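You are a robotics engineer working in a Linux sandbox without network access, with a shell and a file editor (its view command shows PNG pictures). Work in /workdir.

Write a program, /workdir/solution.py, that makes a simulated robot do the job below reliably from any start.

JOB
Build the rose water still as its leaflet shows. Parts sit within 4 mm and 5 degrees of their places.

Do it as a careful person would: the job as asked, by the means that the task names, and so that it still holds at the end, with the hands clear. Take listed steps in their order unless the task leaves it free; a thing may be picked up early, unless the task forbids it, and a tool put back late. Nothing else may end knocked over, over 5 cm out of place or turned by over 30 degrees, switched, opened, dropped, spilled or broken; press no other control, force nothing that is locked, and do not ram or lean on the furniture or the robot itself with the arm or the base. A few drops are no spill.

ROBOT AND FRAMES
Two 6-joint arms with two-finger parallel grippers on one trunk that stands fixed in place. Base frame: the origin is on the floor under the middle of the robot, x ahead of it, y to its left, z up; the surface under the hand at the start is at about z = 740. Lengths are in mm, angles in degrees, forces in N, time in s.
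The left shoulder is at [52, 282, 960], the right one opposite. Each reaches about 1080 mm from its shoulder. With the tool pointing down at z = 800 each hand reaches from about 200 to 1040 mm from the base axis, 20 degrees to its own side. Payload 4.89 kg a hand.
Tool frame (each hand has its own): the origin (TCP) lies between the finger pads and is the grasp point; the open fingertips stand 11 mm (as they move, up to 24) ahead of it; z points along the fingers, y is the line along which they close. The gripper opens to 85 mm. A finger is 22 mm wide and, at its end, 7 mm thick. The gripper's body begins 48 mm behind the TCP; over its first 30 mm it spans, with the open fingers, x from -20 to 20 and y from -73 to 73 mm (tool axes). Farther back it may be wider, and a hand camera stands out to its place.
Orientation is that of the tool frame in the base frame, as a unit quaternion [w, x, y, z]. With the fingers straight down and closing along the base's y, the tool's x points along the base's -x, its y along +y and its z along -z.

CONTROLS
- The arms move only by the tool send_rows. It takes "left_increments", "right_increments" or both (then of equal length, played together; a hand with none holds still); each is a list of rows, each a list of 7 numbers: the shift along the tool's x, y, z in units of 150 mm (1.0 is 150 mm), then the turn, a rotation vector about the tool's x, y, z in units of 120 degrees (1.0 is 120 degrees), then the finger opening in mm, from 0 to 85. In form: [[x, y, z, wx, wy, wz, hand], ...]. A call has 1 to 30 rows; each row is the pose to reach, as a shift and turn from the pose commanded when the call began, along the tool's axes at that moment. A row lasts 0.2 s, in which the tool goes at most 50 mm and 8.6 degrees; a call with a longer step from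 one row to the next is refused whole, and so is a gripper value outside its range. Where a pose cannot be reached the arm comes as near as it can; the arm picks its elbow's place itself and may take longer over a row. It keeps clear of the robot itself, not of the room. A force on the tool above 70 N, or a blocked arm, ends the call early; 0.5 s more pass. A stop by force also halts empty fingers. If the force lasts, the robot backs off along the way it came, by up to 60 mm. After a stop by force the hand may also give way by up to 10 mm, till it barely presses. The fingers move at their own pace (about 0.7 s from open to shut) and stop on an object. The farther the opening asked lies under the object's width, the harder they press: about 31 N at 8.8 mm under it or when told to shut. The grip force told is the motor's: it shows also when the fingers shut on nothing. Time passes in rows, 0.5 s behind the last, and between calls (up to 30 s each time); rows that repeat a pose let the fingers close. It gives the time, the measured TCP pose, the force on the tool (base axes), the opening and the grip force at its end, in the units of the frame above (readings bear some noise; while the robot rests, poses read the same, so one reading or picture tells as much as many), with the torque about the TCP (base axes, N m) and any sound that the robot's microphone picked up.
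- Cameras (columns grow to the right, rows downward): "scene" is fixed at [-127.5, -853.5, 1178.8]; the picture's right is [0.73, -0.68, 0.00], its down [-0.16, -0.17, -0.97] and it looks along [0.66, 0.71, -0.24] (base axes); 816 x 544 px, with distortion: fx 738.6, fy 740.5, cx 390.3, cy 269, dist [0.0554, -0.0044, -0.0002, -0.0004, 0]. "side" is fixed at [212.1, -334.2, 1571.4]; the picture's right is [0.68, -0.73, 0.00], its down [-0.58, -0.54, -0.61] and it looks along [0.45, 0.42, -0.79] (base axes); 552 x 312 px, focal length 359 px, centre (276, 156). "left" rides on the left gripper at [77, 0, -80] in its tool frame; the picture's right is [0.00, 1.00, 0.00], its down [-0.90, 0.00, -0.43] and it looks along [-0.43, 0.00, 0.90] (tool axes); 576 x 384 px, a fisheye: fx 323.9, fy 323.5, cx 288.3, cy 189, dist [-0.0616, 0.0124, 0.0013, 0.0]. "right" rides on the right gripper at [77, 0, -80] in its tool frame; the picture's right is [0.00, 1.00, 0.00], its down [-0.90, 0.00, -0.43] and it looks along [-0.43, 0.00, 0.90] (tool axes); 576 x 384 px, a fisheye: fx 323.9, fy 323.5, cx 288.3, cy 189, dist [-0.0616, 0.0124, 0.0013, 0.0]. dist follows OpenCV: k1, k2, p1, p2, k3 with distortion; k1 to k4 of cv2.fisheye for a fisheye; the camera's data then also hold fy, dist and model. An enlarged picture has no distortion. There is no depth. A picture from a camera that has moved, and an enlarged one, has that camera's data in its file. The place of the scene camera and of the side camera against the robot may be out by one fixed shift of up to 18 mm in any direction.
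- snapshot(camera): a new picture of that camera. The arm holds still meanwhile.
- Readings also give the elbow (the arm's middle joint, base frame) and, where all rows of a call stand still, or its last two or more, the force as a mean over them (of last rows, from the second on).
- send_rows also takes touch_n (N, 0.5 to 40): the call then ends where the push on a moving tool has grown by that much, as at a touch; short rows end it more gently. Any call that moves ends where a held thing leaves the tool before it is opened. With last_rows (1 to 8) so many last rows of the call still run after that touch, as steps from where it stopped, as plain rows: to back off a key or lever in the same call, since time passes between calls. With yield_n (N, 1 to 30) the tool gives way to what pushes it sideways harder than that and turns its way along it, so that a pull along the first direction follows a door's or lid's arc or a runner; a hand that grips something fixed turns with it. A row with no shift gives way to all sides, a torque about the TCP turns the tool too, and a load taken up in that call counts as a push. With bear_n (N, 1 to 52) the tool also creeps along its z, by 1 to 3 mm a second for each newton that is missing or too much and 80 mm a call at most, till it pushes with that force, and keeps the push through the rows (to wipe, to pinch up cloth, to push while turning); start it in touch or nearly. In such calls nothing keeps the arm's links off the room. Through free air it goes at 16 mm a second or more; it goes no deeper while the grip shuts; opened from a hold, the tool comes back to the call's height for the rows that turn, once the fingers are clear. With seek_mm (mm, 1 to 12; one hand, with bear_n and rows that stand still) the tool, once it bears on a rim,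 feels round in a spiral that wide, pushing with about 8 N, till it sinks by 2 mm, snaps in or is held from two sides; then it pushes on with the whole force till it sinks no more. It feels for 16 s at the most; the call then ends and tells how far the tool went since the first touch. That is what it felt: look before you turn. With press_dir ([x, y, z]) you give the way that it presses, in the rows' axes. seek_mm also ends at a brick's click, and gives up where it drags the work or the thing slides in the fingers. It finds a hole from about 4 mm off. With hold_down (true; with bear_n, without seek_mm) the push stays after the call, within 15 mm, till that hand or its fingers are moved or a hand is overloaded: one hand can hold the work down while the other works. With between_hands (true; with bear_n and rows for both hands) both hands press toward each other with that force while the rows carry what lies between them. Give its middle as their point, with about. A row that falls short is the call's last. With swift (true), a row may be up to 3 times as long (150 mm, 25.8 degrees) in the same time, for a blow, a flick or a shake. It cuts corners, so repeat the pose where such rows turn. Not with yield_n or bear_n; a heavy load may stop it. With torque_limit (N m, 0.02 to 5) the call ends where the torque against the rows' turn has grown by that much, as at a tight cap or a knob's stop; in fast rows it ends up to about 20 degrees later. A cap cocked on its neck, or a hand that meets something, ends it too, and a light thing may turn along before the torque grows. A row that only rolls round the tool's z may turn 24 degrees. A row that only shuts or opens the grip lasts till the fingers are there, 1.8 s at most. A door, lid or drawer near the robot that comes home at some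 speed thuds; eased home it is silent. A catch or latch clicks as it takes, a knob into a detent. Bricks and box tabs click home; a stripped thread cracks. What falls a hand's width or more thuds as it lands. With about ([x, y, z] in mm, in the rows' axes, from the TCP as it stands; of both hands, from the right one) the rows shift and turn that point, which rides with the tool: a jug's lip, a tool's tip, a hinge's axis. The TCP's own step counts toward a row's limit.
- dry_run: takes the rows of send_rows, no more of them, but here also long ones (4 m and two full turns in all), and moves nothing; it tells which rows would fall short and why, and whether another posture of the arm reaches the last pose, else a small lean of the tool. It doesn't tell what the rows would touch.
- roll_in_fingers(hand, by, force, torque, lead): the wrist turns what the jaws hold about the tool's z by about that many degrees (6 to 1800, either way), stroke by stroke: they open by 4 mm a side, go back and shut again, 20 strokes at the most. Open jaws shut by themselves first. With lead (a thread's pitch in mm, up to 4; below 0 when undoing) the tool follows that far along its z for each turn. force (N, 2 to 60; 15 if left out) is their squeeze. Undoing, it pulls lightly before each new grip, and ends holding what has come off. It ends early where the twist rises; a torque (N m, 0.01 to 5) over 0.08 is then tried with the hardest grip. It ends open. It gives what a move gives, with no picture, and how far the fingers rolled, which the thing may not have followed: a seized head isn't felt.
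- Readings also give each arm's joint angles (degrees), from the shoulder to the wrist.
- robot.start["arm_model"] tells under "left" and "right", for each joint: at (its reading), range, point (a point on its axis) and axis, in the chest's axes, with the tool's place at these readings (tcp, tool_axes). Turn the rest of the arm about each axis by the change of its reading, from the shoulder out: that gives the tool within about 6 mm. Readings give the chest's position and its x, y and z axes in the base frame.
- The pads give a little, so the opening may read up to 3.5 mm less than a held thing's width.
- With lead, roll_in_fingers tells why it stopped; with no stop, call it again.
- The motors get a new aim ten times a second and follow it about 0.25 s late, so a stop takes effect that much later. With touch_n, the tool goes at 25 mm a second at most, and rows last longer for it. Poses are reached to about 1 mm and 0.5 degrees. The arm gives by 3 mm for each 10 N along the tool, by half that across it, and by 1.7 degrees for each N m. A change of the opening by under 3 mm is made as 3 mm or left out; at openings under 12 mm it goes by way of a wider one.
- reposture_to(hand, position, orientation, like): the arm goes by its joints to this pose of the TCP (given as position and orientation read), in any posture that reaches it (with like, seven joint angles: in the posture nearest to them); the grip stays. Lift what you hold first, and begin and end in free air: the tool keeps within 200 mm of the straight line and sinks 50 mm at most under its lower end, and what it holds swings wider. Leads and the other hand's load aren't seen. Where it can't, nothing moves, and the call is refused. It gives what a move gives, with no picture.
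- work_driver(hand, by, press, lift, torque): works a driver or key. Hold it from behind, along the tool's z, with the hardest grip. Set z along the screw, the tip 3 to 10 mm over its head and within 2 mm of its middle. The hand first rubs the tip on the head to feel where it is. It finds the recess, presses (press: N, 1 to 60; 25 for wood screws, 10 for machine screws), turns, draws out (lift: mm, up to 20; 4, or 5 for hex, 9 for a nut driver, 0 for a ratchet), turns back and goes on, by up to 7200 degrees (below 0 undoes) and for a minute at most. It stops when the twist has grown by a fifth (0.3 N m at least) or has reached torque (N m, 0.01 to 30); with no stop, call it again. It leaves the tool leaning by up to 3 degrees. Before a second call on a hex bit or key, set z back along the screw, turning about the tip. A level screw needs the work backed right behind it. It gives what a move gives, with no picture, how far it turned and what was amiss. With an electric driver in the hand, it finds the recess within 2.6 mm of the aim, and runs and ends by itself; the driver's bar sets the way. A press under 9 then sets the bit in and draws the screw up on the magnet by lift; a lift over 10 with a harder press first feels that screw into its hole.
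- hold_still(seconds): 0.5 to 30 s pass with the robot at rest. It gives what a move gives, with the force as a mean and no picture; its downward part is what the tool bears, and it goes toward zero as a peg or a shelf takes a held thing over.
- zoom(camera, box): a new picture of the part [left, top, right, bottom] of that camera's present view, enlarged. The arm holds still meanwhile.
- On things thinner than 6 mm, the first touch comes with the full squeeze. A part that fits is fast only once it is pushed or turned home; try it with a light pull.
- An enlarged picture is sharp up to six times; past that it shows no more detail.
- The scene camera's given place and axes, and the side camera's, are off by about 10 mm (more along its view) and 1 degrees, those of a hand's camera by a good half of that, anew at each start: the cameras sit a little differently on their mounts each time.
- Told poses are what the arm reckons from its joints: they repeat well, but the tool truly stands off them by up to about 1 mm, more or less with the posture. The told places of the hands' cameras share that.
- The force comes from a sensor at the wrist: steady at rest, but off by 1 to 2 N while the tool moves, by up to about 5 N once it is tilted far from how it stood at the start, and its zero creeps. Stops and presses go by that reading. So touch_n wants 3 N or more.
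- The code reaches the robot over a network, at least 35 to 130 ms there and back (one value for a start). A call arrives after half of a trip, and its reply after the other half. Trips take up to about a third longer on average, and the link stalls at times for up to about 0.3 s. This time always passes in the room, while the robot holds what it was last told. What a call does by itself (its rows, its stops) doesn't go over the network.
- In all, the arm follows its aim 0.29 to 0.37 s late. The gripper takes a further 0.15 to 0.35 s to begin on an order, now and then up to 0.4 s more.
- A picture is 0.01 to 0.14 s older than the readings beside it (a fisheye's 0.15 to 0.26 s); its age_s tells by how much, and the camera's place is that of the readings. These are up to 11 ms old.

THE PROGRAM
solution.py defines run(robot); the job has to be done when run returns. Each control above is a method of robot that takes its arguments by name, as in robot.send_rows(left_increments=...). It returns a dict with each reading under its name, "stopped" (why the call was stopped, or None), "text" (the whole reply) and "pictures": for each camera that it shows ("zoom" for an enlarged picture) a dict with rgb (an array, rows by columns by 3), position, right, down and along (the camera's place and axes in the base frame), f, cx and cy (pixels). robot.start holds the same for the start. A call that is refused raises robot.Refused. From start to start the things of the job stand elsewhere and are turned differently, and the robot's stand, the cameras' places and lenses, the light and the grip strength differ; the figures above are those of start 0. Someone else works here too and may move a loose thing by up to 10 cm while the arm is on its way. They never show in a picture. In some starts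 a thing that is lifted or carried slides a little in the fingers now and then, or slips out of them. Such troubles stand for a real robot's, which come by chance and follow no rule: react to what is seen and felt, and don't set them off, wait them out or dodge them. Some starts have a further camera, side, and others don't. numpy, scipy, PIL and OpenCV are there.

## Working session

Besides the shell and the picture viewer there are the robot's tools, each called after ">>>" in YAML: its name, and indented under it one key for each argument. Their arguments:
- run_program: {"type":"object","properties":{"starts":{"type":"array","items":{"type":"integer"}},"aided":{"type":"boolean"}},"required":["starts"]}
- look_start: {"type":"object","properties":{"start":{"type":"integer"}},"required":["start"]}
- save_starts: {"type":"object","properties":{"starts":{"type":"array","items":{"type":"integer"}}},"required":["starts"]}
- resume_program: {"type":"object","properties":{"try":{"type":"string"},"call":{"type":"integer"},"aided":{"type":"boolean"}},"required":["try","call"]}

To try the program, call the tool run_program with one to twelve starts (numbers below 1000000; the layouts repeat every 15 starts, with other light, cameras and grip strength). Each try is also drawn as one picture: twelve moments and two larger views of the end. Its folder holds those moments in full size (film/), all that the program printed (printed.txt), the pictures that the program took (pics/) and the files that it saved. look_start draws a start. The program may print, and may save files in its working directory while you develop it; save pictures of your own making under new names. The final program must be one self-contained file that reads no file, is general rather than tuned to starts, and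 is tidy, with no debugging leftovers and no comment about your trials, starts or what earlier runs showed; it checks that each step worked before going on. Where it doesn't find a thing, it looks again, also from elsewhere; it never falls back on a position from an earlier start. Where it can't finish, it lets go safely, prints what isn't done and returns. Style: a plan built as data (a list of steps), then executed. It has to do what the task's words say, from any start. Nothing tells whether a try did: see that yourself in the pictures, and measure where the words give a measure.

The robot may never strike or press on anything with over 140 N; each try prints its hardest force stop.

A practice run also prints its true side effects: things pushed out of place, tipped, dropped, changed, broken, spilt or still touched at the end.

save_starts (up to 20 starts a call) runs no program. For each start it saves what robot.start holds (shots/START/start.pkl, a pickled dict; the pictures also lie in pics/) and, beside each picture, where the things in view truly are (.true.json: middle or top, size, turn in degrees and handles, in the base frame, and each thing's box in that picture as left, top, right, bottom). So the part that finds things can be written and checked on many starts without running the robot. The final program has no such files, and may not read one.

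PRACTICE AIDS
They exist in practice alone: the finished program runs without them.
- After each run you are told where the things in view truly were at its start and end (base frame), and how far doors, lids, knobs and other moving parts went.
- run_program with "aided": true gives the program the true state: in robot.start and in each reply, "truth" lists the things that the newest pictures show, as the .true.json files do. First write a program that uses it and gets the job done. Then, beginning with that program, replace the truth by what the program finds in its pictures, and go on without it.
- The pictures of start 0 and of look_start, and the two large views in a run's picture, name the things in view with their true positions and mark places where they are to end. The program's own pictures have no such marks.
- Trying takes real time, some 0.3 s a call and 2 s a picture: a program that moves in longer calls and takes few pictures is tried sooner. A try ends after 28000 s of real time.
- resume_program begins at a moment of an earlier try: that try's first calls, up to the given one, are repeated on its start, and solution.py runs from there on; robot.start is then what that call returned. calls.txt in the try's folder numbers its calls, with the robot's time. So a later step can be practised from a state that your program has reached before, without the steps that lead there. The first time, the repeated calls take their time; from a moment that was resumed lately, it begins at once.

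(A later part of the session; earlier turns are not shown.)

```bash
cd /workdir && cat src/i_job.py
```

```text
# ---------------------------------------------------------------------------------------------------- moving

class Setback(Exception):
    """Something did not go as planned."""


class BadHold(Setback):
    """The held part has to be put down and taken anew."""


def expect(condition, complaint, kind=Setback):
    if not condition:
        raise kind(complaint)


@contextlib.contextmanager
def reported(title):
    """Prints whatever goes wrong in a block and goes on after it, so that the hands are never left in mid-work."""
    try:
        yield
    except Exception as trouble:
        print(f"{title}: {trouble}.")


class Mover:
    """Moves the hands through free air. One works while the other waits at the side."""

    def __init__(self, robot):
        self.robot, self.scene = robot, Scene()
        self.arms = [Arm(robot, hand) for hand in ("left", "right")]

    def move(self, arm, goal):
        if not alike(arm.aim, goal, 1.5, 0.8):
            tools = Space(self.scene).route(arm, goal)
            expect(tools is not None, f"no free way for the {arm.hand} hand", BadHold)
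            arrived = arm.follow(tools, Arm.STEADY if arm.load else Arm.FAST)
            self.check_hold(arm)
            expect(arrived, f"the {arm.hand} hand was stopped on its way")

    def park(self, arm):
        self.move(arm, downward(450, 650 * arm.linkage.side, 1100))

    def travel(self, arm, goal):
        for other in self.arms:
            if other is not arm:
                self.park(other)
        self.move(arm, goal)

    def hover(self, arm, tool):
        """The pose, back along the fingers, from which the hand comes to a tool pose."""
        tools = backed(tool, HOVERS)
        fine = (arm.linkage.solve(tools)[1] > 5) & (Space(self.scene).arm_room(arm, tools) > 2)
        return tools[np.argmax(fine) if fine.any() else -1]

    def check_hold(self, arm):
        if arm.load and arm.width < arm.opening + 2:
            name = arm.load.name
            self.scene.last_seen[name], arm.load = arm.tool @ arm.load.frame, None
            raise Setback(f"the {name} slipped out of the fingers")


# ---------------------------------------------------------------------------------------------------- looking

SURVEY_HEIGHT = 1090.0
# Where the left hand looks over the table from (x, y, yaw, lean); the right hand mirrors it.
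STATIONS = [(480, 420, 0, 0), (760, 440, 10, 0), (700, 150, 90, 0), (560, 250, -10, 25), (720, 330, -90, 0),
            (780, 110, -10, 0), (470, 100, 0, -5)]
MORE_STATIONS = [(420, 260, 20, -15), (600, 500, 60, 0), (880, 420, 10, 15), (880, 200, -10, 15), (620, 20, 45, 0),
                 (600, 300, -50, 0)]
# How a hand may be turned to look at a spot, and the line of sight that passes its fingers.
LOOKOUTS = np.array([downward(0, 0, 0, yaw, lean) for lean in (0, 15, -15, 30, 45)
                     for yaw in (0, 30, -30, 60, -60, 90, -90)])
SIGHT = unit([-0.25, 0, 0.97])
PAD_BOX = [168, 144, 408, 384]
# Ever greater spreads by which a part may have shifted and turned between the pads, in the tool's axes.
SLIDES = (0.8, 0.3, 0.8, 0.4, 1, 0.4), (2, 0.4, 2.5, 1.5, 4, 1), (4, 0.5, 5, 3, 12, 2), (7, 0.5, 9, 0.5, 3, 0.5)
# The quality from which a find in the wide views is taken without a close look.
CLEAR = 0.3
# How well the edges in a close view have to support a thing that is expected there, the best of all finds, and a find
# that ends the search. Dark things and glass show fainter edges.
EXPECTED, CONVINCING, SURE = 0.28, 0.37, 0.48
FAINT = {"base": EXPECTED, "flask": CONVINCING}


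class Watcher(Mover):
    """Finds things with the hand cameras."""

    def __init__(self, robot):
        super().__init__(robot)
        self.cameras = {arm: Camera(robot.start["pictures"][arm.hand], arm) for arm in self.arms}

    def zoom(self, arm, box):
        return View(self.robot.zoom(camera=arm.hand, box=box)["pictures"]["zoom"], arm)

    def close_view(self, arm, things):
        """An enlarged picture that holds the (shape, frame) things."""
        arm.rest()
        self.check_hold(arm)
        camera = self.cameras[arm].at(arm.tool)
        at = camera.project(np.vstack([carry(frame, shape.points[::7]) for shape, frame in things]))
        at = np.clip(at, 0, camera.size)
        size = np.clip(np.ptp(at, axis=0).max() + 50, 96, camera.size.min())
        corner = np.clip((at.min(axis=0) + at.max(axis=0) - size) / 2, 0, camera.size - size)
        return self.zoom(arm, [int(edge) for edge in (*corner, *(corner + size))])

    def visits(self, arm, tools):
        """Stops at each of some poses that the hand gets to."""
        for tool in tools:
            with contextlib.suppress(Setback):
                self.travel(arm, tool)
                yield tool

    def wide_views(self, arm, tools):
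        return [Wide(self.robot.snapshot(camera=arm.hand)["pictures"][arm.hand], arm, arm.load)
                for _ in self.visits(arm, tools)]

    def tour(self, arm, stations):
        side = arm.linkage.side
        tools = np.array([downward(x, y * side, SURVEY_HEIGHT, yaw * side, lean) for x, y, yaw, lean in stations])
        fine = (arm.linkage.solve(tools)[1] > 3) & (Space(self.scene).room(arm, tools) > 20)
        return self.wide_views(arm, tools[fine])

    def nearer_first(self, point):
        return sorted(self.arms, key=lambda arm: -arm.linkage.side * point[1])

    def lookouts(self, name, point, distance, count):
        """An arm and some poses from which its camera sees a point of a thing from different sides."""
        tools = shifted(LOOKOUTS, point - carry(LOOKOUTS, [CAMERA + distance * SIGHT])[:, 0])
        tools, space = tools[~Space(self.scene, name).unseen(point, tools)], Space(self.scene)
        for arm in self.nearer_first(point) if len(tools) else []:
            fine = tools[(arm.linkage.solve(tools)[1] > PLAY) & (space.room(arm, tools) > 20)]
            if len(fine) >= count:
                return arm, fine[scattered(carry(fine, [CAMERA])[:, 0], count)]
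        return None, []

    def survey(self):
        """Finds the kit, and with it how the cameras sit on the hands."""
        scene, wide, pads = self.scene, [], []
        for arm in self.arms:
            arm.glide(shifted(arm.aim, max(SURVEY_HEIGHT - arm.aim[2, 3], 0) * UP))
        for arm in self.arms:
            wide += self.tour(arm, STATIONS)
            for opening in (50, 20):
                arm.set_opening(opening)
                pads.append(self.zoom(arm, PAD_BOX))
            arm.set_opening(85)
            calibrate_on_pads(arm, [view for view in wide + pads if view.arm is arm])
        for names, least in (["base"], 0.12), (LAID_OUT, CLEAR):
            scene.search(wide, names, least)
            scene.calibrate(self.arms, wide)
        scene.search(wide, LAID_OUT, CLEAR)
        scene.search(wide, ["leaflet"], 0.1)
        for part in STANDS:
            scene.add_stand(wide, part)
        scene.map_clutter(wide)
        for name in ["base", *GRIPS]:
            with contextlib.suppress(Setback):
                if name not in scene.frames:
                    self.locate(name, wide)
        scene.laid_out = dict(scene.frames)

    def inspect(self, name, guesses):
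        """Takes close looks from two sides at a spot where a thing may be, and gives the best fit of some guesses."""
        scene, shape, first = self.scene, SHAPES[name], guesses[0]
        top = [*bulk(name, first), carry(first, shape.points)[:, 2].max()]
        arm, tools = self.lookouts(name, top, 150 + 1.6 * shape.radius, 2)
        views = [self.close_view(arm, [(shape, guess) for guess in guesses]) for _ in self.visits(arm, tools)]
        if not views:
            return Fit(first, 0.0, 0)
        fits = [scene.match(name, guess, views, [loose_spread(name, guess, size, size, 1) for size in (3, 8)])
                for guess in guesses]
        fits.sort(key=lambda found: -found.support)
        if name != "base":
            fits = [climb(shape, found, views, scene.placed(name)) for found in fits[:4]]
        return max(fits, key=lambda found: found.support)

    def search_rounds(self, name, views):
        """Ever more views in which to look for a thing, each time with the area to search."""
        last = self.scene.last_seen.get(name, np.eye(4))[:3, 3]
        if views:
            yield views, AREA
        elif name in self.scene.last_seen:
            views = self.wide_views(*self.lookouts(name, [*last[:2], self.scene.table + 30], 340, 5))
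            if views:
                yield views, (last[:2] - 200, last[:2] + 200)
        for stations, arm in itertools.product((MORE_STATIONS, STATIONS), self.nearer_first(last)):
            views = [*views[-14:], *self.tour(arm, stations)]
            yield views, AREA

    def likely_spots(self, name, views):
        """Ever more spots where a thing may be, each with the views that show it and some guesses of its frame. They
        are chosen by turns with and without regard to where it was last seen."""
        scene = self.scene
        masked = scene.placed(name, *STANDS.get(name, ())[:1])
        for views, area in self.search_rounds(name, views):
            finds = scene.finds(Evidence(views, masked, scene.table, area), [name])
            finds = [find for find in finds if find.quality > 0.06]
            for reach in (300, np.inf, 300):
                if finds:
                    spot = bulk(name, max(finds, key=lambda find: scene.likelihood(find, reach)).frame)
                    near = [np.linalg.norm(bulk(name, find.frame) - spot) < 25 for find in finds]
                    frames = [find.frame for find, is_near in zip(finds, near) if is_near]
                    finds = [find for find, is_near in zip(finds, near) if not is_near]
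                    yield views, [*frames[:8], *scene.frames_at(name, spot)]

    def locate(self, name, views=(), hints=()):
        """Looks closely at the frames hinted at, and then at each likely spot, till a thing is surely found. Failing
        that, the best of all finds may do."""
        best = Fit(None, 0.0, 0)
        for views, guesses in itertools.chain([((), [hint]) for hint in hints], self.likely_spots(name, views)):
            found = self.inspect(name, guesses)
            best = max(best, found, key=lambda either: either.support)
            if found.support > (FAINT.get(name, SURE) if views else SURE):
                break
        expect(best.support > FAINT.get(name, CONVINCING), f"the {name} is nowhere to be seen")
        self.scene.put(name, best.frame)
        if name in STANDS:
            self.scene.add_stand(views, name)
        self.scene.clear_clutter()

    def sight(self, name, view, spreads, load=()):
        """Notes exactly where a thing stands, if the view shows it. Its height is known better than a view tells."""
        frame = self.scene.frames[name]
        found = self.scene.match(name, frame, [view], spreads, load)
        if found.support > EXPECTED:
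            self.scene.put(name, shifted(found.frame, (frame - found.frame)[2, 3] * UP))
        return found.support > EXPECTED

    def sight_part(self, arm, name, shift):
        """Takes a close look at a loose part."""
        frame = self.scene.frames[name]
        spreads = [loose_spread(name, frame, size, size, 1) for size in (1.5, shift)]
        if not self.sight(name, self.close_view(arm, [(SHAPES[name], frame)]), spreads):
            self.scene.forget(name)
            raise Setback(f"the {name} is not where it was seen")

    def sight_load(self, arm, *beside):
        """Notes how the held part sits in the fingers, from a view that also holds the things beside. Gives the view
        and whether it showed the part."""
        view = self.close_view(arm, [*held(arm.load, arm.tool), *beside])
        pads = backed(view.tool, PAD_DEPTH - fingertip(arm.width))
        found = best_fit(*held(arm.load, view.tool)[0], [view], self.scene.placed(), SLIDES, pads)
        if found.support > EXPECTED:
            arm.load = arm.load._replace(frame=inverse(view.tool) @ found.frame)
        return view, found.support > EXPECTED

    def sight_seats(self, arm, step, view):
        """Notes exactly where the still and the step's seats are."""
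        scene, load = self.scene, held(arm.load, view.tool)
        if not self.sight("base", view, [(1, 1, 1, 0, 0, 0.4), (5, 5, 1, 0, 0, 3)], load):
            scene.last_seen["base"] = scene.frames["base"]
            self.locate("base")
            raise Setback("the still was not where it had been seen")
        for seat in {joint.seat for joint in step.joints} - {"base"}:
            self.sight(seat, view, [(0.7, 0.7, 1, 0, 0, 0)], load)

    def misfit(self, name, found):
        """How far above its place a fit shows a fitted part. One that is elsewhere counts as lost."""
        off = (carry(found.frame, [SHAPES[name].middle]) - carry(self.scene.frames[name], [SHAPES[name].middle]))[0]
        if found.support < CONVINCING or np.hypot(*off[:2]) > 5 or off[2] < -4:
            self.scene.forget(name)
            raise Setback(f"the {name} is not in its place")
        return off[2]

    def sight_fitted(self, arm, name):
        """Looks whether a part is in its place, and tells how far above it."""
        shape, frame = SHAPES[name], self.scene.frames[name]
        spreads = (0.7, 0.7, 0.7, 0.5, 0.5, 0), (2, 2, 3, 4, 4, 0)
        found = self.scene.match(name, frame, [self.close_view(arm, [(shape, frame)])], spreads)
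        if found.support < CONVINCING or apart(shape, frame, found.frame) > 3.5:
            second = self.inspect(name, [frame, shifted(frame, 8 * UP)])
            found = second if second.count else found
        return self.misfit(name, found)

    def review(self):
        """Looks whether the uppermost parts are still in their places, since something may have fallen on them."""
        fitted = self.scene.fitted
        seats = [joint.seat for step in PLAN if step.part in fitted for joint in step.joints]
        for name in fitted[-3:]:
            if name not in seats:
                found = self.inspect(name, [self.scene.frames[name]])
                if found.count > 100:
                    self.misfit(name, found)

    def vantage(self, arm, step, hover):
        """The pose near the hover from which the camera sees most of the step's seats."""
        scene = self.scene
        offsets = np.array(list(itertools.product((0, -25, 25, -50, 50), (0, -25, 25, -50, 50), (0, 20))), float)
        tools = shifted(hover, offsets)
        fine = (arm.linkage.solve(tools)[1] > 5) & (Space(scene).room(arm, tools) > 10)
        fine[0] = True
        counts = np.ones((len(tools), len(step.joints)))
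        for i, (j, joint) in itertools.product(np.flatnonzero(fine), enumerate(step.joints)):
            frame = scene.frames[joint.seat]
            points = self.cameras[arm].at(tools[i]).outline(SHAPES[joint.seat], frame, scene.placed(joint.seat))[0]
            counts[i, j] += np.sum(np.linalg.norm(points - carry(frame, [joint.seat_point]), axis=1) < 55)
        scores = (counts / counts.max(axis=0)).min(axis=1) - np.linalg.norm(offsets, axis=1) / 200
        return tools[np.argmax(np.where(fine, scores, -np.inf))]


# ---------------------------------------------------------------------------------------------------- the job

TRIES = 12
# How far above its place a part may be felt and still count as seated. A look may be off by twice as much.
SEATED = 1.5
# The push at which a part is taken to bear, the most that the grip passes on, and the push that sends a part home.
TOUCH_FORCE, GRIP_FORCE, HOME_FORCE = 8.0, 16.0, 47.0


class Builder(Watcher):
    """Takes the parts up and fits them."""

    def grasp(self, arm, name, grip):
        arm.set_opening(grip.width - 10)
        expect(-4 < arm.width - grip.width < 2.5, f"the fingers did not close on the {name} as they should")

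    def pick(self, name, option):
        arm, scene, hold = option.arm, self.scene, option.turn @ option.grip.tool
        planned = scene.frames[name] @ hold
        opening = Space(scene, name).opening(planned, option.grip.width)
        arm.set_opening(opening)
        self.travel(arm, self.hover(arm, planned))
        self.sight_part(arm, name, 6)
        expect(alike(planned, scene.frames[name] @ hold, 8, 8), f"the {name} has moved")
        above = self.hover(arm, scene.frames[name] @ hold)
        try:
            expect(arm.glide(above) and arm.feel(scene.frames[name] @ hold), f"the hand met something by the {name}")
            self.sight_part(arm, name, 4)
            if not alike(arm.aim, scene.frames[name] @ hold, 1.2, 1.5):
                expect(arm.feel(scene.frames[name] @ hold), f"the hand met something by the {name}")
            self.grasp(arm, name, option.grip)
        except Setback:
            arm.set_opening(opening)
            arm.glide(above, Arm.SLOW)
            if name in scene.frames:
                scene.forget(name)
            raise
        arm.load = Load(name, inverse(hold), scene.frames.pop(name))
        lifted = arm.glide(way_out(scene, arm), Arm.SLOW)
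        self.check_hold(arm)
        expect(lifted, f"the {name} does not come free")

    def hand_over(self, giver, handover):
        """Passes the held part to the other hand."""
        name, taker = giver.load.name, handover.arm
        self.travel(giver, handover.frame @ inverse(giver.load.frame))
        self.sight_load(giver)
        tool = giver.tool @ giver.load.frame @ handover.grip.tool
        opening = handover.grip.width + 2 * FINGER_GAPS[0]
        taker.set_opening(opening)
        self.move(taker, aside(taker, tool)[1])
        leaver = taker
        try:
            expect(taker.glide(aside(taker, tool)[0]) and taker.feel(tool), f"the hand met something by the {name}")
            self.grasp(taker, name, handover.grip)
            leaver, giver.load, taker.load = giver, None, giver.load._replace(frame=inverse(handover.grip.tool))
        finally:
            leaver.set_opening(opening)
            for stop in aside(leaver, leaver.aim):
                leaver.glide(stop, Arm.SLOW)

    def orient(self, arm, frames):
        """Of some frames for the held part, and of its turns that look the same, those that suit the arm best."""
        name, grip, space = arm.load.name, Grip(inverse(arm.load.frame), arm.width, 0), Space(self.scene)
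        ways = [(space.options(name, frame, [(arm, grip)])[0], frame) for frame in frames]
        option, frame = min(ways, key=lambda way: way[0].cost)
        expect(np.isfinite(option.cost), f"the {name} cannot be put there as it is held", BadHold)
        return frame, option.turn

    def lower(self, arm, frame, slack):
        """Lowers the held part into a frame till it bears, and tells how far above the frame it stopped."""
        tool = frame @ inverse(arm.load.frame)
        arm.feel(shifted(tool, -slack * UP), 2.0, TOUCH_FORCE, shifted(tool, (arm.aim - tool)[2, 3] * UP))
        arm.let_off()
        self.check_hold(arm)
        return arm.tool[2, 3] - tool[2, 3]

    def release(self, arm, frame):
        opening = Space(self.scene).opening(arm.tool, arm.width + 1)
        self.scene.put(arm.load.name, frame)
        arm.load = None
        arm.set_opening(opening)
        arm.glide(self.hover(arm, arm.aim), Arm.SLOW)

    def put_down(self, arm, frames):
        """Puts the held part down in the handiest of some frames. It may roll, so it has to be looked for anew."""
        name, frame = arm.load.name, np.matmul(*self.orient(arm, shifted(np.array(frames), DROP * UP)))
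        above = shifted(frame, (Space(self.scene).lift(name, frame) + 8) * UP)
        self.travel(arm, above @ inverse(arm.load.frame))
        self.sight_load(arm)
        self.move(arm, above @ inverse(arm.load.frame))
        self.lower(arm, frame, DROP + 10)
        self.release(arm, shifted(frame, -DROP * UP))
        self.scene.forget(name)

    def put_away(self, arm):
        """Puts the held part down on the table, or else back where it came from."""
        try:
            self.put_down(arm, resting_places(self.scene, arm.load.name))
        except BadHold:
            self.put_down(arm, [arm.load.origin])

    def insert(self, arm, step):
        """Fits the held part to the still and lets go. Tells how far short of its place it stands."""
        scene, name = self.scene, step.part
        goal, about = self.orient(arm, [scene.goal(step)])
        lift = Space(scene).lift(name, goal @ about) * UP

        def hover():
            return shifted(scene.goal(step) @ about, lift) @ inverse(arm.load.frame)

        for _ in range(3):
            before = hover()
            self.travel(arm, self.vantage(arm, step, before))
            view, shown = self.sight_load(arm, (SHAPES[name], scene.goal(step)))
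            expect(shown, f"the {name} sits askew in the fingers", BadHold)
            self.sight_seats(arm, step, view)
            if alike(before, hover(), 4, 4):
                break
        self.move(arm, hover())
        short = self.lower(arm, scene.goal(step) @ about, 6)
        home = arm.tool[2, 3] - short
        if abs(short - step.depth - 0.5) < 2:
            arm.seek(TOUCH_FORCE, 4)
            short = arm.tool[2, 3] - home
        if not -5 < short < step.depth - 1.5:
            arm.glide(hover(), Arm.SLOW)
            raise Setback(f"the {name} did not meet its seat as it should")
        if short > SEATED:
            arm.press(home, GRIP_FORCE)
            self.check_hold(arm)
        short = arm.tool[2, 3] - home
        self.release(arm, scene.goal(step) @ about)
        scene.fitted.append(name)
        return short

    def push_home(self, arm, name, short):
        """Presses with the fingertips on the top of a part that stands short of its place; tells how short it stays."""
        start, axes = arm.aim, arm.aim[:3, :3]
        arm.set_opening(GRIPS[name][0].width - 11)
        top = carry(self.scene.frames[name], [SHAPES[name].points[:, 2].max() * UP])[0]
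        corner = (-11 * np.clip(axes[2, 0] / 0.1, -1, 1), 0, fingertip(arm.opening))
        tool = pose(top - axes @ corner, axes)
        above = shifted(tool, (short + 8) * UP)
        if arm.feel(above):
            arm.feel(shifted(tool, -4 * UP), 2.0, TOUCH_FORCE)
            arm.let_off()
            if arm.tool[2, 3] - tool[2, 3] > SEATED:
                arm.press(tool[2, 3] - 4, HOME_FORCE)
            short = arm.tool[2, 3] - tool[2, 3]
            arm.glide(above, Arm.SLOW)
        arm.glide(start, Arm.SLOW)
        return short

    def secure(self, arm, name, short):
        """Sees to it that a part that was let go so far short of its place ends in its place."""
        above = arm.aim
        for _ in range(3):
            felt_home = False
            if short > SEATED:
                self.travel(arm, above)
                felt_home = abs(self.push_home(arm, name, short)) < 2
            short = self.sight_fitted(arm, name)
            if short < 2 * SEATED or felt_home:
                return
        self.scene.forget(name)
        raise Setback(f"the {name} does not go home")

    def take(self, step):
        """Takes the step's part up. Gives the arm that can fit it, or None where it was only brought to a stopover."""
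        for variation in (min(self.scene.doubt, 1), 0.7, 1, 1, 1):
            move = plan_move(self.scene, self.arms, step.part, self.scene.goal(step), variation)
            if np.isfinite(move.cost):
                break
        else:
            self.scene.forget(step.part)
            raise Setback(f"the {step.part} cannot be reached")
        arm = move.pick.arm
        self.pick(step.part, move.pick)
        for handover in move.handovers:
            self.hand_over(arm, handover)
            arm = handover.arm
        if move.stopover is None:
            return arm
        self.put_down(arm, [move.stopover])
        return None

    def recover(self, step):
        """Finds the step's part again, which may also have fallen into its place."""
        scene, name, goal = self.scene, step.part, self.scene.goal(step)
        hints = [scene.last_seen[name]] if name in scene.last_seen else []
        hints += [seat for last in hints for seat in (goal, scene.laid_out.get(name, last))
                  if 1 < apart(SHAPES[name], last, seat) < 80]
        self.locate(name, hints=hints)
        if any(alike(goal @ about, scene.frames[name], 2.5, 9) for about in SYMMETRY[name]):
            scene.put(name, goal)
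            scene.fitted.append(name)
        elif hints and np.linalg.norm((hints[0] - scene.frames["base"])[:2, 3]) < 220:
            self.review()

    def advance(self, step):
        """Does what is next to do for a step: finds its part, or takes and fits it."""
        if "base" not in self.scene.frames:
            self.locate("base")
        arm = next((arm for arm in self.arms if arm.load), None)
        if not arm and step.part not in self.scene.frames:
            self.recover(step)
        if step.part not in self.scene.fitted:
            arm = arm or self.take(step)
        try:
            if arm:
                self.secure(arm, step.part, self.insert(arm, step))
        except Setback as setback:
            if arm.load and (isinstance(setback, BadHold) or self.scene.doubt):
                self.put_away(arm)
            raise

    def to_do(self):
        return [step for step in PLAN if step.part not in self.scene.fitted]

    def build(self):
        """Works through the plan. A step is tried again after a setback, with ever more variation."""
        self.survey()
        tries = Counter()
        while self.to_do():
            step = self.to_do()[0]
            tries[step.part] += 1
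            expect(tries[step.part] <= TRIES, f"the {step.part} could not be fitted")
            self.scene.doubt = max(tries[step.part] - 3, 0) / 2
            with reported("Setback"):
                self.advance(step)

    def withdraw(self):
        """Puts down what the hands still hold and takes them out of the way."""
        for arm in self.arms:
            with reported("While withdrawing"):
                if arm.load:
                    self.put_away(arm)
                self.park(arm)


def run(robot):
    builder = Builder(robot)
    with reported("Cannot go on"):
        builder.build()
    builder.withdraw()
    left = [step.part for step in builder.to_do()]
    print(f"Not fitted: {', '.join(left)}." if left else "The still is built.")
```

```bash
cd /workdir && cat src/h_plan.py dev/h_resume.py dev/hooks.py dev/truth.py
```

```text
# ---------------------------------------------------------------------------------------------------- planning

HOVERS = np.array([100.0, 75.0, 50.0])
BEST_ROOM = 25.0
# How much wider than a part the fingers open where there is room, and where there is less.
FINGER_GAPS = 11.0, 8.0, 6.0
# How far above the table the fingers may let go of a part.
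DROP = 6.0
# The degrees that a plan should keep from the joints' limits, so that it still works when a part slides a little.
PLAY = 7.0
RELAY_COST = 3.0
# The frames in which the swan neck can be passed from hand to hand.
MEETINGS = np.array([pose((x, 0, TABLE + 280)) @ spin(yaw) @ pose(rotation=turn([roll, 0, 0]))
                     for x in (580, 680) for yaw in (90, -90) for roll in range(0, 360, 15)])
# The directions in which a part can be drawn out from under something.
SLANTS = np.array([turn(yaw * UP) @ turn([0, tilt, 0]) @ UP for tilt in (15, 35, 55, 75) for yaw in range(0, 360, 20)])

Load = namedtuple("Load", "name frame origin")
Option = namedtuple("Option", "cost arm grip turn")
Handover = namedtuple("Handover", "arm grip frame")
Move = namedtuple("Move", "cost pick handovers stopover")


def downward(x, y, z, yaw=0, lean=0):
    """A tool pose with the fingers down, leaning away from the camera's side."""
    return pose((x, y, z), turn(yaw * UP) @ turn([0, 180 - lean, 0]))


def backed(tool, distance):
    return tool @ pose(np.multiply.outer(distance, -UP))


def aside(arm, tool):
    """The way out of a handover: back along the fingers, then to the arm's own side."""
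    back = backed(tool, HOVERS[-1])
    return [back, shifted(back, (0, 120 * arm.linkage.side, 0))]


class Space:
    """Measures how much room an arm has among the things on the table and in front of the wall behind the leaflet."""

    def __init__(self, scene, without=None, over=0.0):
        """One thing may be left out, and so may all things that reach below some height."""
        self.table, self.placed, self.doubt = scene.table, scene.placed(without), scene.doubt
        self.wall = scene.frames["leaflet"][0, 3] + 95 if "leaflet" in scene.frames else np.inf
        points = [carry(frame, shape.points) for shape, frame in self.placed]
        self.tree = cKDTree(np.vstack([some for some in points if some[:, 2].min() > over] + [scene.clutter, -UP]))

    def room_of(self, centres, radii):
        """The least gap between a set of balls and what stands about, for each of a stack of such sets."""
        radii = np.broadcast_to(radii, centres.shape[:-1])
        gaps = np.minimum(centres[..., 2] - self.table, self.wall - centres[..., 0]) - radii
        for size in (radii < 10), (radii >= 10):
            low = size & (centres[..., 2] - radii < self.tree.maxes[2] + BEST_ROOM)
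            if low.any():
                far = self.tree.query(centres[low], distance_upper_bound=radii[low].max() + BEST_ROOM)[0]
                gaps[low] = np.minimum(gaps[low], far - radii[low])
        return np.minimum(gaps.min(axis=-1), BEST_ROOM)

    def hand_room(self, tools, opening):
        balls = hand_balls(round(opening))
        return self.room_of(carry(tools, balls[:, :3]), balls[:, 3])

    def arm_room(self, arm, tools):
        elbow, outer, knuckle, centre = np.swapaxes(arm.linkage.solve(tools)[2], 0, 1)
        forearm = [outer + share * (elbow - outer) for share in np.linspace(0, 0.8, 7)]
        wrist = [(outer + knuckle) / 2, knuckle, (knuckle + centre) / 2]
        return self.room_of(np.stack(forearm + wrist, axis=1), LINK_RADIUS)

    def load_room(self, name, frames):
        points = SHAPES[name].points
        return self.room_of(carry(frames, points[::len(points) // 400 + 1]), 0.0)

    def room(self, arm, tools):
        """The room that an arm has at each of some poses, with the hand as it is now and with what it holds."""
        room = np.minimum(self.hand_room(tools, arm.width), self.arm_room(arm, tools))
        return np.minimum(room, self.load_room(arm.load.name, tools @ arm.load.frame)) if arm.load else room

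    def opening(self, tool, width):
        """How wide the fingers may open at a pose round a part of some width."""
        return width + max(FINGER_GAPS, key=lambda gap: min(self.hand_room(tool[None], width + gap)[0], 2))

    def lift(self, name, frame):
        """How far a part has to rise from a frame to be clear of what it stands in."""
        heights = np.arange(10.0, 130.0, 4.0)
        clear = self.load_room(name, shifted(frame, heights[:, None] * UP)) > 14
        return heights[np.argmax(clear)] if clear.any() else heights[-1]

    def unseen(self, point, tools):
        """From which of the poses the hand's camera cannot see a point."""
        eyes, hidden = carry(tools, [CAMERA])[:, 0], np.zeros(len(tools), bool)
        for shape, frame in self.placed:
            hidden |= shape.hides(carry(inverse(frame), eyes), carry(inverse(frame), [point])[0])
        return hidden

    def strain(self, arm, path, grip):
        """What it costs an arm to make each of some short moves. The path holds a stack of poses for each stage."""
        stages, count = np.shape(path)[:2]
        angles, play, _ = arm.linkage.solve(np.concatenate(path))
        angles, play = angles.reshape(stages, count, -1), play.reshape(stages, count).min(axis=0)
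        across, tilt = -arm.linkage.side * path[0][:, 1, 3], angle_between(path[0][:, :3, 2], -UP)
        able = (play > 0.5) & (np.ptp(angles, axis=0).max(axis=1) < 70) & (across < 330) & (tilt < 96)
        costs = (2 * ramp(play, 22, 0) ** 2 + 8 * ramp(play, PLAY, 0) + 1.5 * ramp(across, -100, 330) ** 2 +
                 (tilt / 45) ** 2 + np.abs(angles[0, :, 5]) / 400 + self.doubt * np.random.random(count))
        if able.any():
            tools, opening = np.concatenate(np.array(path)[:, able]), grip.width + FINGER_GAPS[-1]
            hand, links = (room.reshape(stages, -1).min(axis=0)
                           for room in (self.hand_room(tools, opening), self.arm_room(arm, tools)))
            costs[able] += (3 * ramp(hand, 18, 2) ** 2 + 8 * ramp(hand, 2, -1.5) +
                            3 * ramp(links, BEST_ROOM, 0) + 10 * ramp(links, 2, -8))
            able[able] = (hand > -1.5) & (links > -8)
        return np.where(able, costs, np.inf)

    def options(self, name, frame, holds):
        """For each arm and grip, the best way to hold a part in a frame, among its turns that look the same."""
        rise, found = (self.lift(name, frame) + 5) * UP, []
        for arm, grip in holds:
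            tools = frame @ SYMMETRY[name] @ grip.tool
            path = [tools, backed(tools, HOVERS[-1] / 2), backed(tools, HOVERS[-1]), shifted(tools, rise)]
            costs = grip.cost + self.strain(arm, path, grip)
            if np.isfinite(costs).any():
                costs += self.unseen(carry(tools[0], [15 * UP])[0], path[2])
                costs += 2 * ramp(angle_between(tools[0, :3, :3] @ CAMERA, UP), 65, 110)
            found.append(Option(costs.min(), arm, grip, SYMMETRY[name][np.argmin(costs)]))
        return found

    def meeting_costs(self, arm, grip):
        """What it costs to hold a part with a grip in each of the meetings, with the arm all on its own side."""
        tools, balls = MEETINGS @ grip.tool, np.array([(0, 0, 0, 14), *WRIST_BALLS])
        hand = arm.linkage.side * carry(tools, balls[:, :3])[..., 1] - balls[:, 3]
        links = arm.linkage.side * arm.linkage.solve(tools)[2][..., 1] - LINK_RADIUS
        own, costs = np.hstack([hand, links]).min(axis=1) > 8, np.full(len(tools), np.inf)
        if own.any():
            costs[own] = self.strain(arm, [tools[own], *aside(arm, tools[own])], grip) / 2
        return costs

    def route(self, arm, goal):
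        """Closely spaced poses that take the hand to a goal with room to spare, or None."""
        ends, ways = np.array([arm.aim, goal]), [[]]
        inward = unit((arm.linkage.root - ends[:, :3, 3]) * [1, 1, 0])
        for height in np.arange(ends[:, 2, 3].max(), self.table + 420, 35):
            rise = (height - ends[:, 2, 3])[:, None] * UP
            for pull in (0, 70, 160, 280):
                first, last = shifted(ends, np.minimum(rise, 70))
                over = list(shifted(ends, rise + pull * inward))
                ways += [over, [first, *over, last]]
        for yaw in (0, 90, -90):
            first, last = shifted(ends, 60 * (UP + inward))
            ways.append([first, downward(560, 250 * arm.linkage.side, self.table + 340, yaw), last])
        ways = [np.array([arm.aim, *way, goal]) for way in ways]
        ways.sort(key=lambda stops: np.linalg.norm(np.diff(stops[:, :3, 3], axis=0), axis=1).sum())
        end_room = self.room(arm, ends)
        for wanted, stops, long_way in itertools.product((20, 8), ways, (False, True)):
            tools = np.concatenate([sweep(stops[i], stops[i + 1], long_way=long_way and i == len(stops) // 2 - 1)
                                    for i in range(len(stops) - 1)])
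            if arm.linkage.follows(np.concatenate([ends[:1], tools])):
                from_ends = np.linalg.norm(tools[:, None, :3, 3] - ends[:, :3, 3], axis=2)
                needed = np.minimum((end_room - 1 + 0.2 * from_ends).min(axis=1), wanted)
                if all(np.all(self.room(arm, tools[some]) >= needed[some]) for some in (np.s_[2::5], np.s_[:])):
                    return tools
        return None


def way_out(scene, arm):
    """The pose to which a hand lifts what it has taken: straight up, or on a slant if it has fallen under something."""
    space, (name, _, frame) = Space(scene), arm.load
    overhead, heights = Space(scene, over=carry(frame, [SHAPES[name].middle])[0, 2]), np.arange(12.0, 160, 6)[:, None]
    if frame[2, 2] > 0.99 or overhead.room(arm, shifted(arm.aim, heights * UP)).min() > 8:
        return shifted(arm.aim, space.lift(name, frame) * UP)
    distances = np.arange(0.0, 80, 5)

    def spare(way):
        """The room on a way, which should grow with the distance, and on the way up from its end."""
        room = space.room(arm, np.concatenate([way, shifted(way[-1], heights * UP)]))
        return min((room[:len(way)] - 0.2 * distances)[1:].min(), room[len(way):].min() - 15)

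    ways = [way for way in shifted(arm.aim, SLANTS[:, None] * distances[:, None]) if arm.linkage.follows(way)]
    return max(ways, key=spare, default=[arm.aim])[-1]


def perches(scene, name, goal):
    """Frames in all attitudes in which a part that falls on its seat may come to lodge there."""
    middle, heights, space = SHAPES[name].middle, np.arange(60.0, -4, -3), Space(scene)
    attitudes = Rotation.from_quat(np.random.normal(size=(3000, 4))).as_matrix()
    axes = attitudes[..., 2] if SYMMETRY[name] is ROUND else attitudes.reshape(-1, 9)
    frames = pose(carry(goal, [middle])[0], attitudes[scattered(axes, 160)]) @ pose(-middle)
    falls = shifted(frames[:, None], heights[:, None] * UP)
    free = np.logical_and.accumulate(space.load_room(name, falls) > 1, axis=1)[:, :-1].sum(axis=1)
    return falls[np.arange(len(falls)), free]


def resting_places(scene, name):
    """Frames in which a part can be put down: in the midst of the kit, where there is most room."""
    kit = np.array([frame[:2, 3] for thing, frame in {**scene.frames, **scene.laid_out}.items() if thing != "leaflet"])
    spots = np.stack(np.meshgrid(*np.linspace(kit.min(axis=0), kit.max(axis=0), 30).T), axis=-1).reshape(-1, 2)
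    gaps = np.minimum(cKDTree(Space(scene, name).tree.data[:, :2]).query(spots)[0], 140)
    spots = spots[np.argsort(0.1 * np.abs(spots - (600, 0)).sum(axis=1) - gaps)]
    spots = spots[[0, np.argmax(np.linalg.norm(spots - spots[0], axis=1) > 150)]]
    rests = ([] if name in STANDS else [LAID_OUT[name]]) + FALLEN[name][:1]
    return [centred(name, rest, yaw, [*spot, scene.table])
            for rest in rests for spot in spots for yaw in rest.yaws[::3]]


def cheapest(choices):
    return min(choices, key=lambda choice: choice.cost)


def direct_move(picks, places):
    return cheapest(Move(pick.cost + place.cost, pick, [], None) for pick, place in zip(picks, places))


def move_by_handover(space, picks, places):
    """The best move in which the hands may pass the part to and fro."""
    meeting = np.array([space.meeting_costs(pick.arm, pick.grip) for pick in picks])
    left = np.array([pick.arm.hand == "left" for pick in picks])
    to_go, handovers = np.array([place.cost for place in places]), [[] for _ in picks]
    for givers in left, ~left, left:
        offers = np.where(givers[:, None], np.inf, meeting + to_go[:, None])
        totals = meeting + offers.min(axis=0) + RELAY_COST
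        for giver in np.flatnonzero(givers & (totals.min(axis=1) < to_go)):
            where = np.argmin(totals[giver])
            taker = np.argmin(offers[:, where])
            to_go[giver] = totals[giver, where]
            handovers[giver] = [Handover(picks[taker].arm, picks[taker].grip, MEETINGS[where]), *handovers[taker]]
    return cheapest(Move(pick.cost + rest, pick, ways, None) for pick, rest, ways in zip(picks, to_go, handovers))


def move_by_stopover(space, name, frame, picks, places):
    """The best move in which the part is put down in a frame and taken anew."""
    picks, places = ([option for option in options if np.isfinite(option.cost)] for options in (picks, places))
    puts = space.options(name, shifted(frame, DROP * UP), [(pick.arm, pick.grip) for pick in picks])
    takes = space.options(name, frame, [(place.arm, place.grip) for place in places])
    first, second = direct_move(picks, puts), direct_move(takes, places)
    return Move(first.cost + second.cost + RELAY_COST, first.pick, [], frame)


def varied(grip, amount):
    """A grip that leans and sits a little differently, at random."""
    pads = pose((fingertip(grip.width) - PAD_DEPTH) * UP)
    lean, depth = amount * np.random.uniform([-8, -3], [8, 0])
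    return grip._replace(tool=grip.tool @ nudge([0, 0, depth, 0, lean, 0], pads))


def plan_move(scene, arms, name, goal, variation):
    """The best way to take a part to its goal: directly, from hand to hand, or by way of a stopover on the table."""
    space, holds = Space(scene, name), [(arm, varied(grip, variation)) for arm in arms for grip in GRIPS[name]]
    picks, places = space.options(name, scene.frames[name], holds), space.options(name, goal, holds)
    direct = direct_move(picks, places)
    if direct.cost <= cheapest(picks).cost + cheapest(places).cost + RELAY_COST + 1:
        return direct
    if name == "neck":
        return move_by_handover(space, picks, places)
    return cheapest([direct, *(move_by_stopover(space, name, frame, picks, places)
                               for frame in resting_places(scene, name))])
def _survey(j):
    scene, wide, pads = j.scene, [], []
    for arm in j.arms:
        arm.opening = arm.width; arm.glide(shifted(arm.aim, max(SURVEY_HEIGHT - arm.aim[2, 3], 0) * UP))
    T = true_frames(_S['raw'].values()); scene.put('base', T['base'])
    for st in PLAN:
        if st.part == LOST[_START]: break
        scene.put(st.part, scene.goal(st)); scene.fitted.append(st.part)
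    for arm in j.arms:
        arm.set_opening(85); wide += j.tour(arm, STATIONS)
        for opening in (50, 20):
            arm.set_opening(opening); pads.append(j.zoom(arm, PAD_BOX))
        arm.set_opening(85); calibrate_on_pads(arm, [v for v in wide + pads if v.arm is arm])
    names = [n for n in LAID_OUT if n != st.part]
    scene.search(wide, names, CLEAR); scene.calibrate(j.arms, wide); scene.search(wide, names, 0.24); scene.search(wide, ['leaflet'], .1)
    for p in STANDS:
        if p not in scene.fitted: scene.add_stand(wide, p)
    for s in PLAN[:len(scene.fitted)]: scene.frames[s.part] = scene.goal(s)
    scene.map_clutter(wide); scene.laid_out = dict(scene.frames)
    scene.last_seen[st.part] = shifted(scene.goal(st), (20, 10, 95))
    if COLLECT:
        j.inspect(st.part, [shifted(scene.goal(st), 20 * UP), *perches(scene, st.part, scene.goal(st))[:12]]); raise Setback('collected')
Watcher.survey = _survey
_START = int(_os.getcwd().split('start')[-1].split('_')[0])
LOST = {131: 'coil', 133: 'coil', 132: 'cup'}
COLLECT = True


# ======================================================================== development hooks (not in the final file)
import pickle as _pk, time as _tm, traceback as _tb, os as _os, sys as _sys, resource as _rs
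_S = dict(job=None, truth={}, n=0, t0=_tm.time(), time=0.0, press=None)
np.set_printoptions(suppress=True, precision=1, linewidth=200)
_LOG = open('log.txt', 'w'); _PKL = open('log.pkl', 'wb')
def _dump(r): _pk.dump(r, _PKL); _PKL.flush()
def _say(*a): print('[%4.0f]' % _S['time'], *a, flush=True, file=_LOG)
def print(*a, _print=print, **k):
    if 'file' not in k: _print('[%4.0f] >>>' % _S['time'], *a, file=_LOG, flush=True)
    _print(*a, **k)
class _Robot:
    def __init__(s, r): s.r = r; s.start = r.start; s.Refused = r.Refused; s.take(r.start); s.calls = 0
    def take(s, d):
        _S['time'] = d.get('time', _S['time'])
        if d.get('truth'): _S['raw'] = {**_S.get('raw', {}), **{t['name']: t for t in d['truth']}}
    def __getattr__(s, k):
        f = getattr(s.r, k)
        def g(**kw):
            d = f(**kw); s.take(d); s.calls += 1
            if d.get('stopped') and ('touch_n' not in kw or 'left the' in d['stopped']): _say('   STOPPED', k, d['stopped'][:90], 'call', s.calls)
            if d.get('sound') or d.get('sounds'): _say('   SOUND', d.get('sound') or d.get('sounds'))
            return d
        return g
def _true(name): return _S.get('raw', {}).get({v: k for k, v in TRUE_NAMES.items()}.get(name))
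def _err(name, frame):
    t = _true(name)
    return 'err %s' % (carry(frame, [SHAPES[name].middle])[0] - t['centre']) if t else ''
def _tilt(f): return angle_between(f[:3, 2], UP)
def _name(shape): return next((k for k, v in SHAPES.items() if v is shape), '?')
def _rgb(view): return cv2.imdecode(view._rec['pic']['jpg'], 1)
def _draw(view, things, others):
    im = _rgb(view)
    for shape, frame in things:
        P, T = view.outline(shape, frame, [p for p in list(things) + list(others) if p[0] is not shape])
        for u in view.project(P): cv2.circle(im, tuple(np.round(u * 16).astype(int)), 14, (0, 255, 0), -1, cv2.LINE_AA, 4)
    return im
def _recs(views): return [dict(v._rec, mount=v.arm.mount) for v in views]
def best_fit(shape, frame, views, others, spreads, pivot=None, riders=(), _orig=best_fit):
    fits = []
    global fit
    f0 = fit
    def spy(*a, **k): fits.append(f0(*a, **k)); return fits[-1]
    fit = spy
    try: found = _orig(shape, frame, views, others, spreads, pivot, riders)
    finally: fit = f0
    name = _name(shape); _S['n'] += 1; mid = [shape.middle]; who = next(n for n in (_sys._getframe(i).f_code.co_name for i in range(1, 9)) if n not in ('match', 'sight', '<listcomp>', '<genexpr>', 'best_fit'))
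    ch = found.frame @ inverse(frame)
    _say('   fit%03d %-11s %-6s sup %s n%d d%s a%.1f %s tilt %.0f' % (_S['n'], who, name[:6], '/'.join('%.2f%s' % (f.support, '*' * (f is found)) for f in fits), found.count,
         (carry(found.frame, mid) - carry(frame, mid))[0], np.linalg.norm(turn_vector(ch[:3, :3])), _err(name, found.frame), _tilt(found.frame)))
    cv2.imwrite('fit%03d_%s.jpg' % (_S['n'], name), np.hstack([_draw(v, [(shape, found.frame)] + [(s, ch @ f) for s, f in riders], others) for v in views])[..., ::-1])
    if who == 'inspect' and _S.get('dumped') is views: return found
    _S['dumped'] = views
    _dump(dict(n=_S['n'], who=who, name=name, frame=frame, views=_recs(views), others=[(_name(s), f) for s, f in others], spreads=spreads, pivot=pivot,
               riders=[(_name(s), f) for s, f in riders], found=tuple(found), truth=_true(name)))
    return found
def _vinit(self, picture, arm, load=None, _orig=View.__init__):
    _orig(self, picture, arm, load)
    pic = {k: v for k, v in picture.items() if k != 'rgb'}; pic['jpg'] = cv2.imencode('.png', np.asarray(picture['rgb']))[1]
    self._rec = dict(pic=pic, tool=arm.tool, width=arm.width, hand=arm.hand, load=tuple(load) if load else None)
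View.__init__ = _vinit
def _wrap(cls, name, before=None, after=None):
    f = getattr(cls, name)
    def g(self, *a, **k):
        if before: before(self, *a, **k)
        r = f(self, *a, **k)
        if after: after(self, r, *a, **k)
        return r
    setattr(cls, name, g)
def _finds(s, finds, ev, names):
    if len(names) == 1 and names[0] != 'leaflet' and s.frames:
        _S['n'] += 1; _dump(dict(n=_S['n'], who='finds', name=names[0], views=_recs(ev.views), scene=copy.deepcopy(s.__dict__), area=(ev.spots[0, 0], ev.spots[-1, -1] + 1), truth=_true(names[0])))
        _say('   finds%03d' % _S['n'], names[0], len(ev.views), 'views', ' '.join('%.2f@%d,%d/%d' % (f.quality, *carry(f.frame, [SHAPES[f.name].middle])[0, :2], _tilt(f.frame)) for f in finds[:5]), 'truth', *[(_true(names[0]) or {}).get(k) for k in ('centre', 'tilt')])
_wrap(Scene, 'finds', None, _finds)
_wrap(Scene, 'map_clutter', None, lambda s, r, views: _dump(dict(who='survey', views=_recs(views), scene=copy.deepcopy(s.__dict__), truth=_S.get('raw'))))
def _take(j, n, o): _say('PICK', n, o.arm.hand, 'cost %.1f' % o.cost, 'tilt %.0f' % angle_between((j.scene.frames[n] @ o.turn @ o.grip.tool)[:3, 2], -UP), 'call', j.robot.calls, 'real %.0f' % (_tm.time() - _S['t0']))
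_wrap(Builder, 'pick', _take, lambda j, r, n, o: _say('   held width %.1f force' % o.arm.width, o.arm.force))
_wrap(Builder, 'hand_over', lambda j, g, h: _say('HANDOVER call', j.robot.calls), lambda j, r, g, h: _say('   handed width %.1f' % h.arm.width, h.arm.force))
_wrap(Builder, 'put_down', lambda j, a, f: _say('PUT DOWN call', j.robot.calls))
_wrap(Builder, 'lower', None, lambda j, r, arm, *a: _say('   lower: %.1f above, force' % r, arm.force, 'call', j.robot.calls))
_wrap(Builder, 'push_home', None, lambda j, r, arm, n, short: _say('   PUSHED', n, '%.1f -> %.1f' % (short, r)))
def _play(a, r, tools, rest, **k):
    _S['played'] = a.reading['text']
    if _S['press'] is not None: _S['press'].append('%.1f:%.0f(%.0f)' % (a.tool[2, 3] - _S['floor'], a.force[2], np.hypot(*a.force[:2])))
_wrap(Arm, 'play', None, _play)
_wrap(Arm, 'press', lambda a, h, f: _S.update(press=[], floor=h), lambda a, r, *x: (_say('   press', *_S['press'][::2]), _S.update(press=None)))
_wrap(Arm, 'seek', lambda a, *x: _S.update(before=a.tool), lambda a, r, *x: _say('   SEEK', (a.tool - _S['before'])[:3, 3], a.force, _S['played'][:260].replace('\n', ' ')))
def _send(a, r, tools):
    if not r and not a.reading['stopped']:
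        e = inverse(tools[-1]) @ a.tool
        _say('   SHORT', a.hand, 'rows', len(tools), e[:3, 3], turn_vector(e[:3, :3]), 'at', a.tool[:3, 3], 'joints', a.reading[a.hand + '_joint angles'], 'model', a.linkage.solve(tools[-1:])[0][0], 'call', a.robot.calls, '|', _S['played'][-300:].replace('\n', ' '))
_wrap(Arm, 'send', None, _send)
_wrap(Watcher, 'locate', lambda j, n, *a, **k: _say('LOCATE', n, 'call', j.robot.calls), lambda j, r, n, *a, **k: _say('   LOCATED', n, _err(n, j.scene.frames[n]), 'tilt %.0f' % _tilt(j.scene.frames[n]), 'z %.0f' % (carry(j.scene.frames[n], SHAPES[n].points)[:, 2].min() - j.scene.table), 'true tilt', (_true(n) or {}).get('tilt')))
_wrap(Watcher, 'survey', None, lambda j, r: _say('surveyed: table %.1f missing' % j.scene.table, [n for n in LAID_OUT if n not in j.scene.frames], 'clutter', len(j.scene.clutter), _os.getcwd()))
@contextlib.contextmanager
def reported(title):
    try: yield
    except Exception as trouble:
        print(f"{title}: {trouble}.")
        if not isinstance(trouble, Setback): print('Trace', _tb.format_exc()[-600:])
def run(robot, _orig=run):
    try: _orig(_Robot(robot))
    except Exception: print(_tb.format_exc()[-700:])
    _say('end real %.0f cpu %.0f mem %.0f' % (_tm.time() - _S['t0'], _tm.process_time(), _rs.getrusage(_rs.RUSAGE_SELF).ru_maxrss / 1024))
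def way_out(scene, arm, _orig=way_out):
    r = _orig(scene, arm); d = (r - arm.aim)[:3, 3]
    if np.hypot(*d[:2]) > 0.1 or d[2] < 1: _say('   WAY OUT', d)
    return r
TRUE_NAMES={'still base':'base','boiler':'boiler','column':'column','petal basket':'basket','dome':'dome','flask':'flask','funnel':'funnel','cooler shelf':'shelf','cooler cup':'cup','cooling coil':'coil','thermometer':'thermometer','swan neck':'neck','shelf rest':'shelf rest','neck block':'neck block','coil block':'coil block','still leaflet':'leaflet'}
def true_frames(things):
    out={}
    for t in things:
        n=TRUE_NAMES.get(t['name'])
        if not n: continue
        R=turn(t['yaw']*UP); c=np.array(t['centre'],float)
        if n=='thermometer':
            R=R@turn([t['tilt'],0,0]); out[n]=pose(c-R@[0,0,26],R)
        elif n=='neck': out[n]=pose(c-[0,0,8],R)
        else: out[n]=pose([c[0],c[1],t['foot_top_z'][0]],R)
    return out
```

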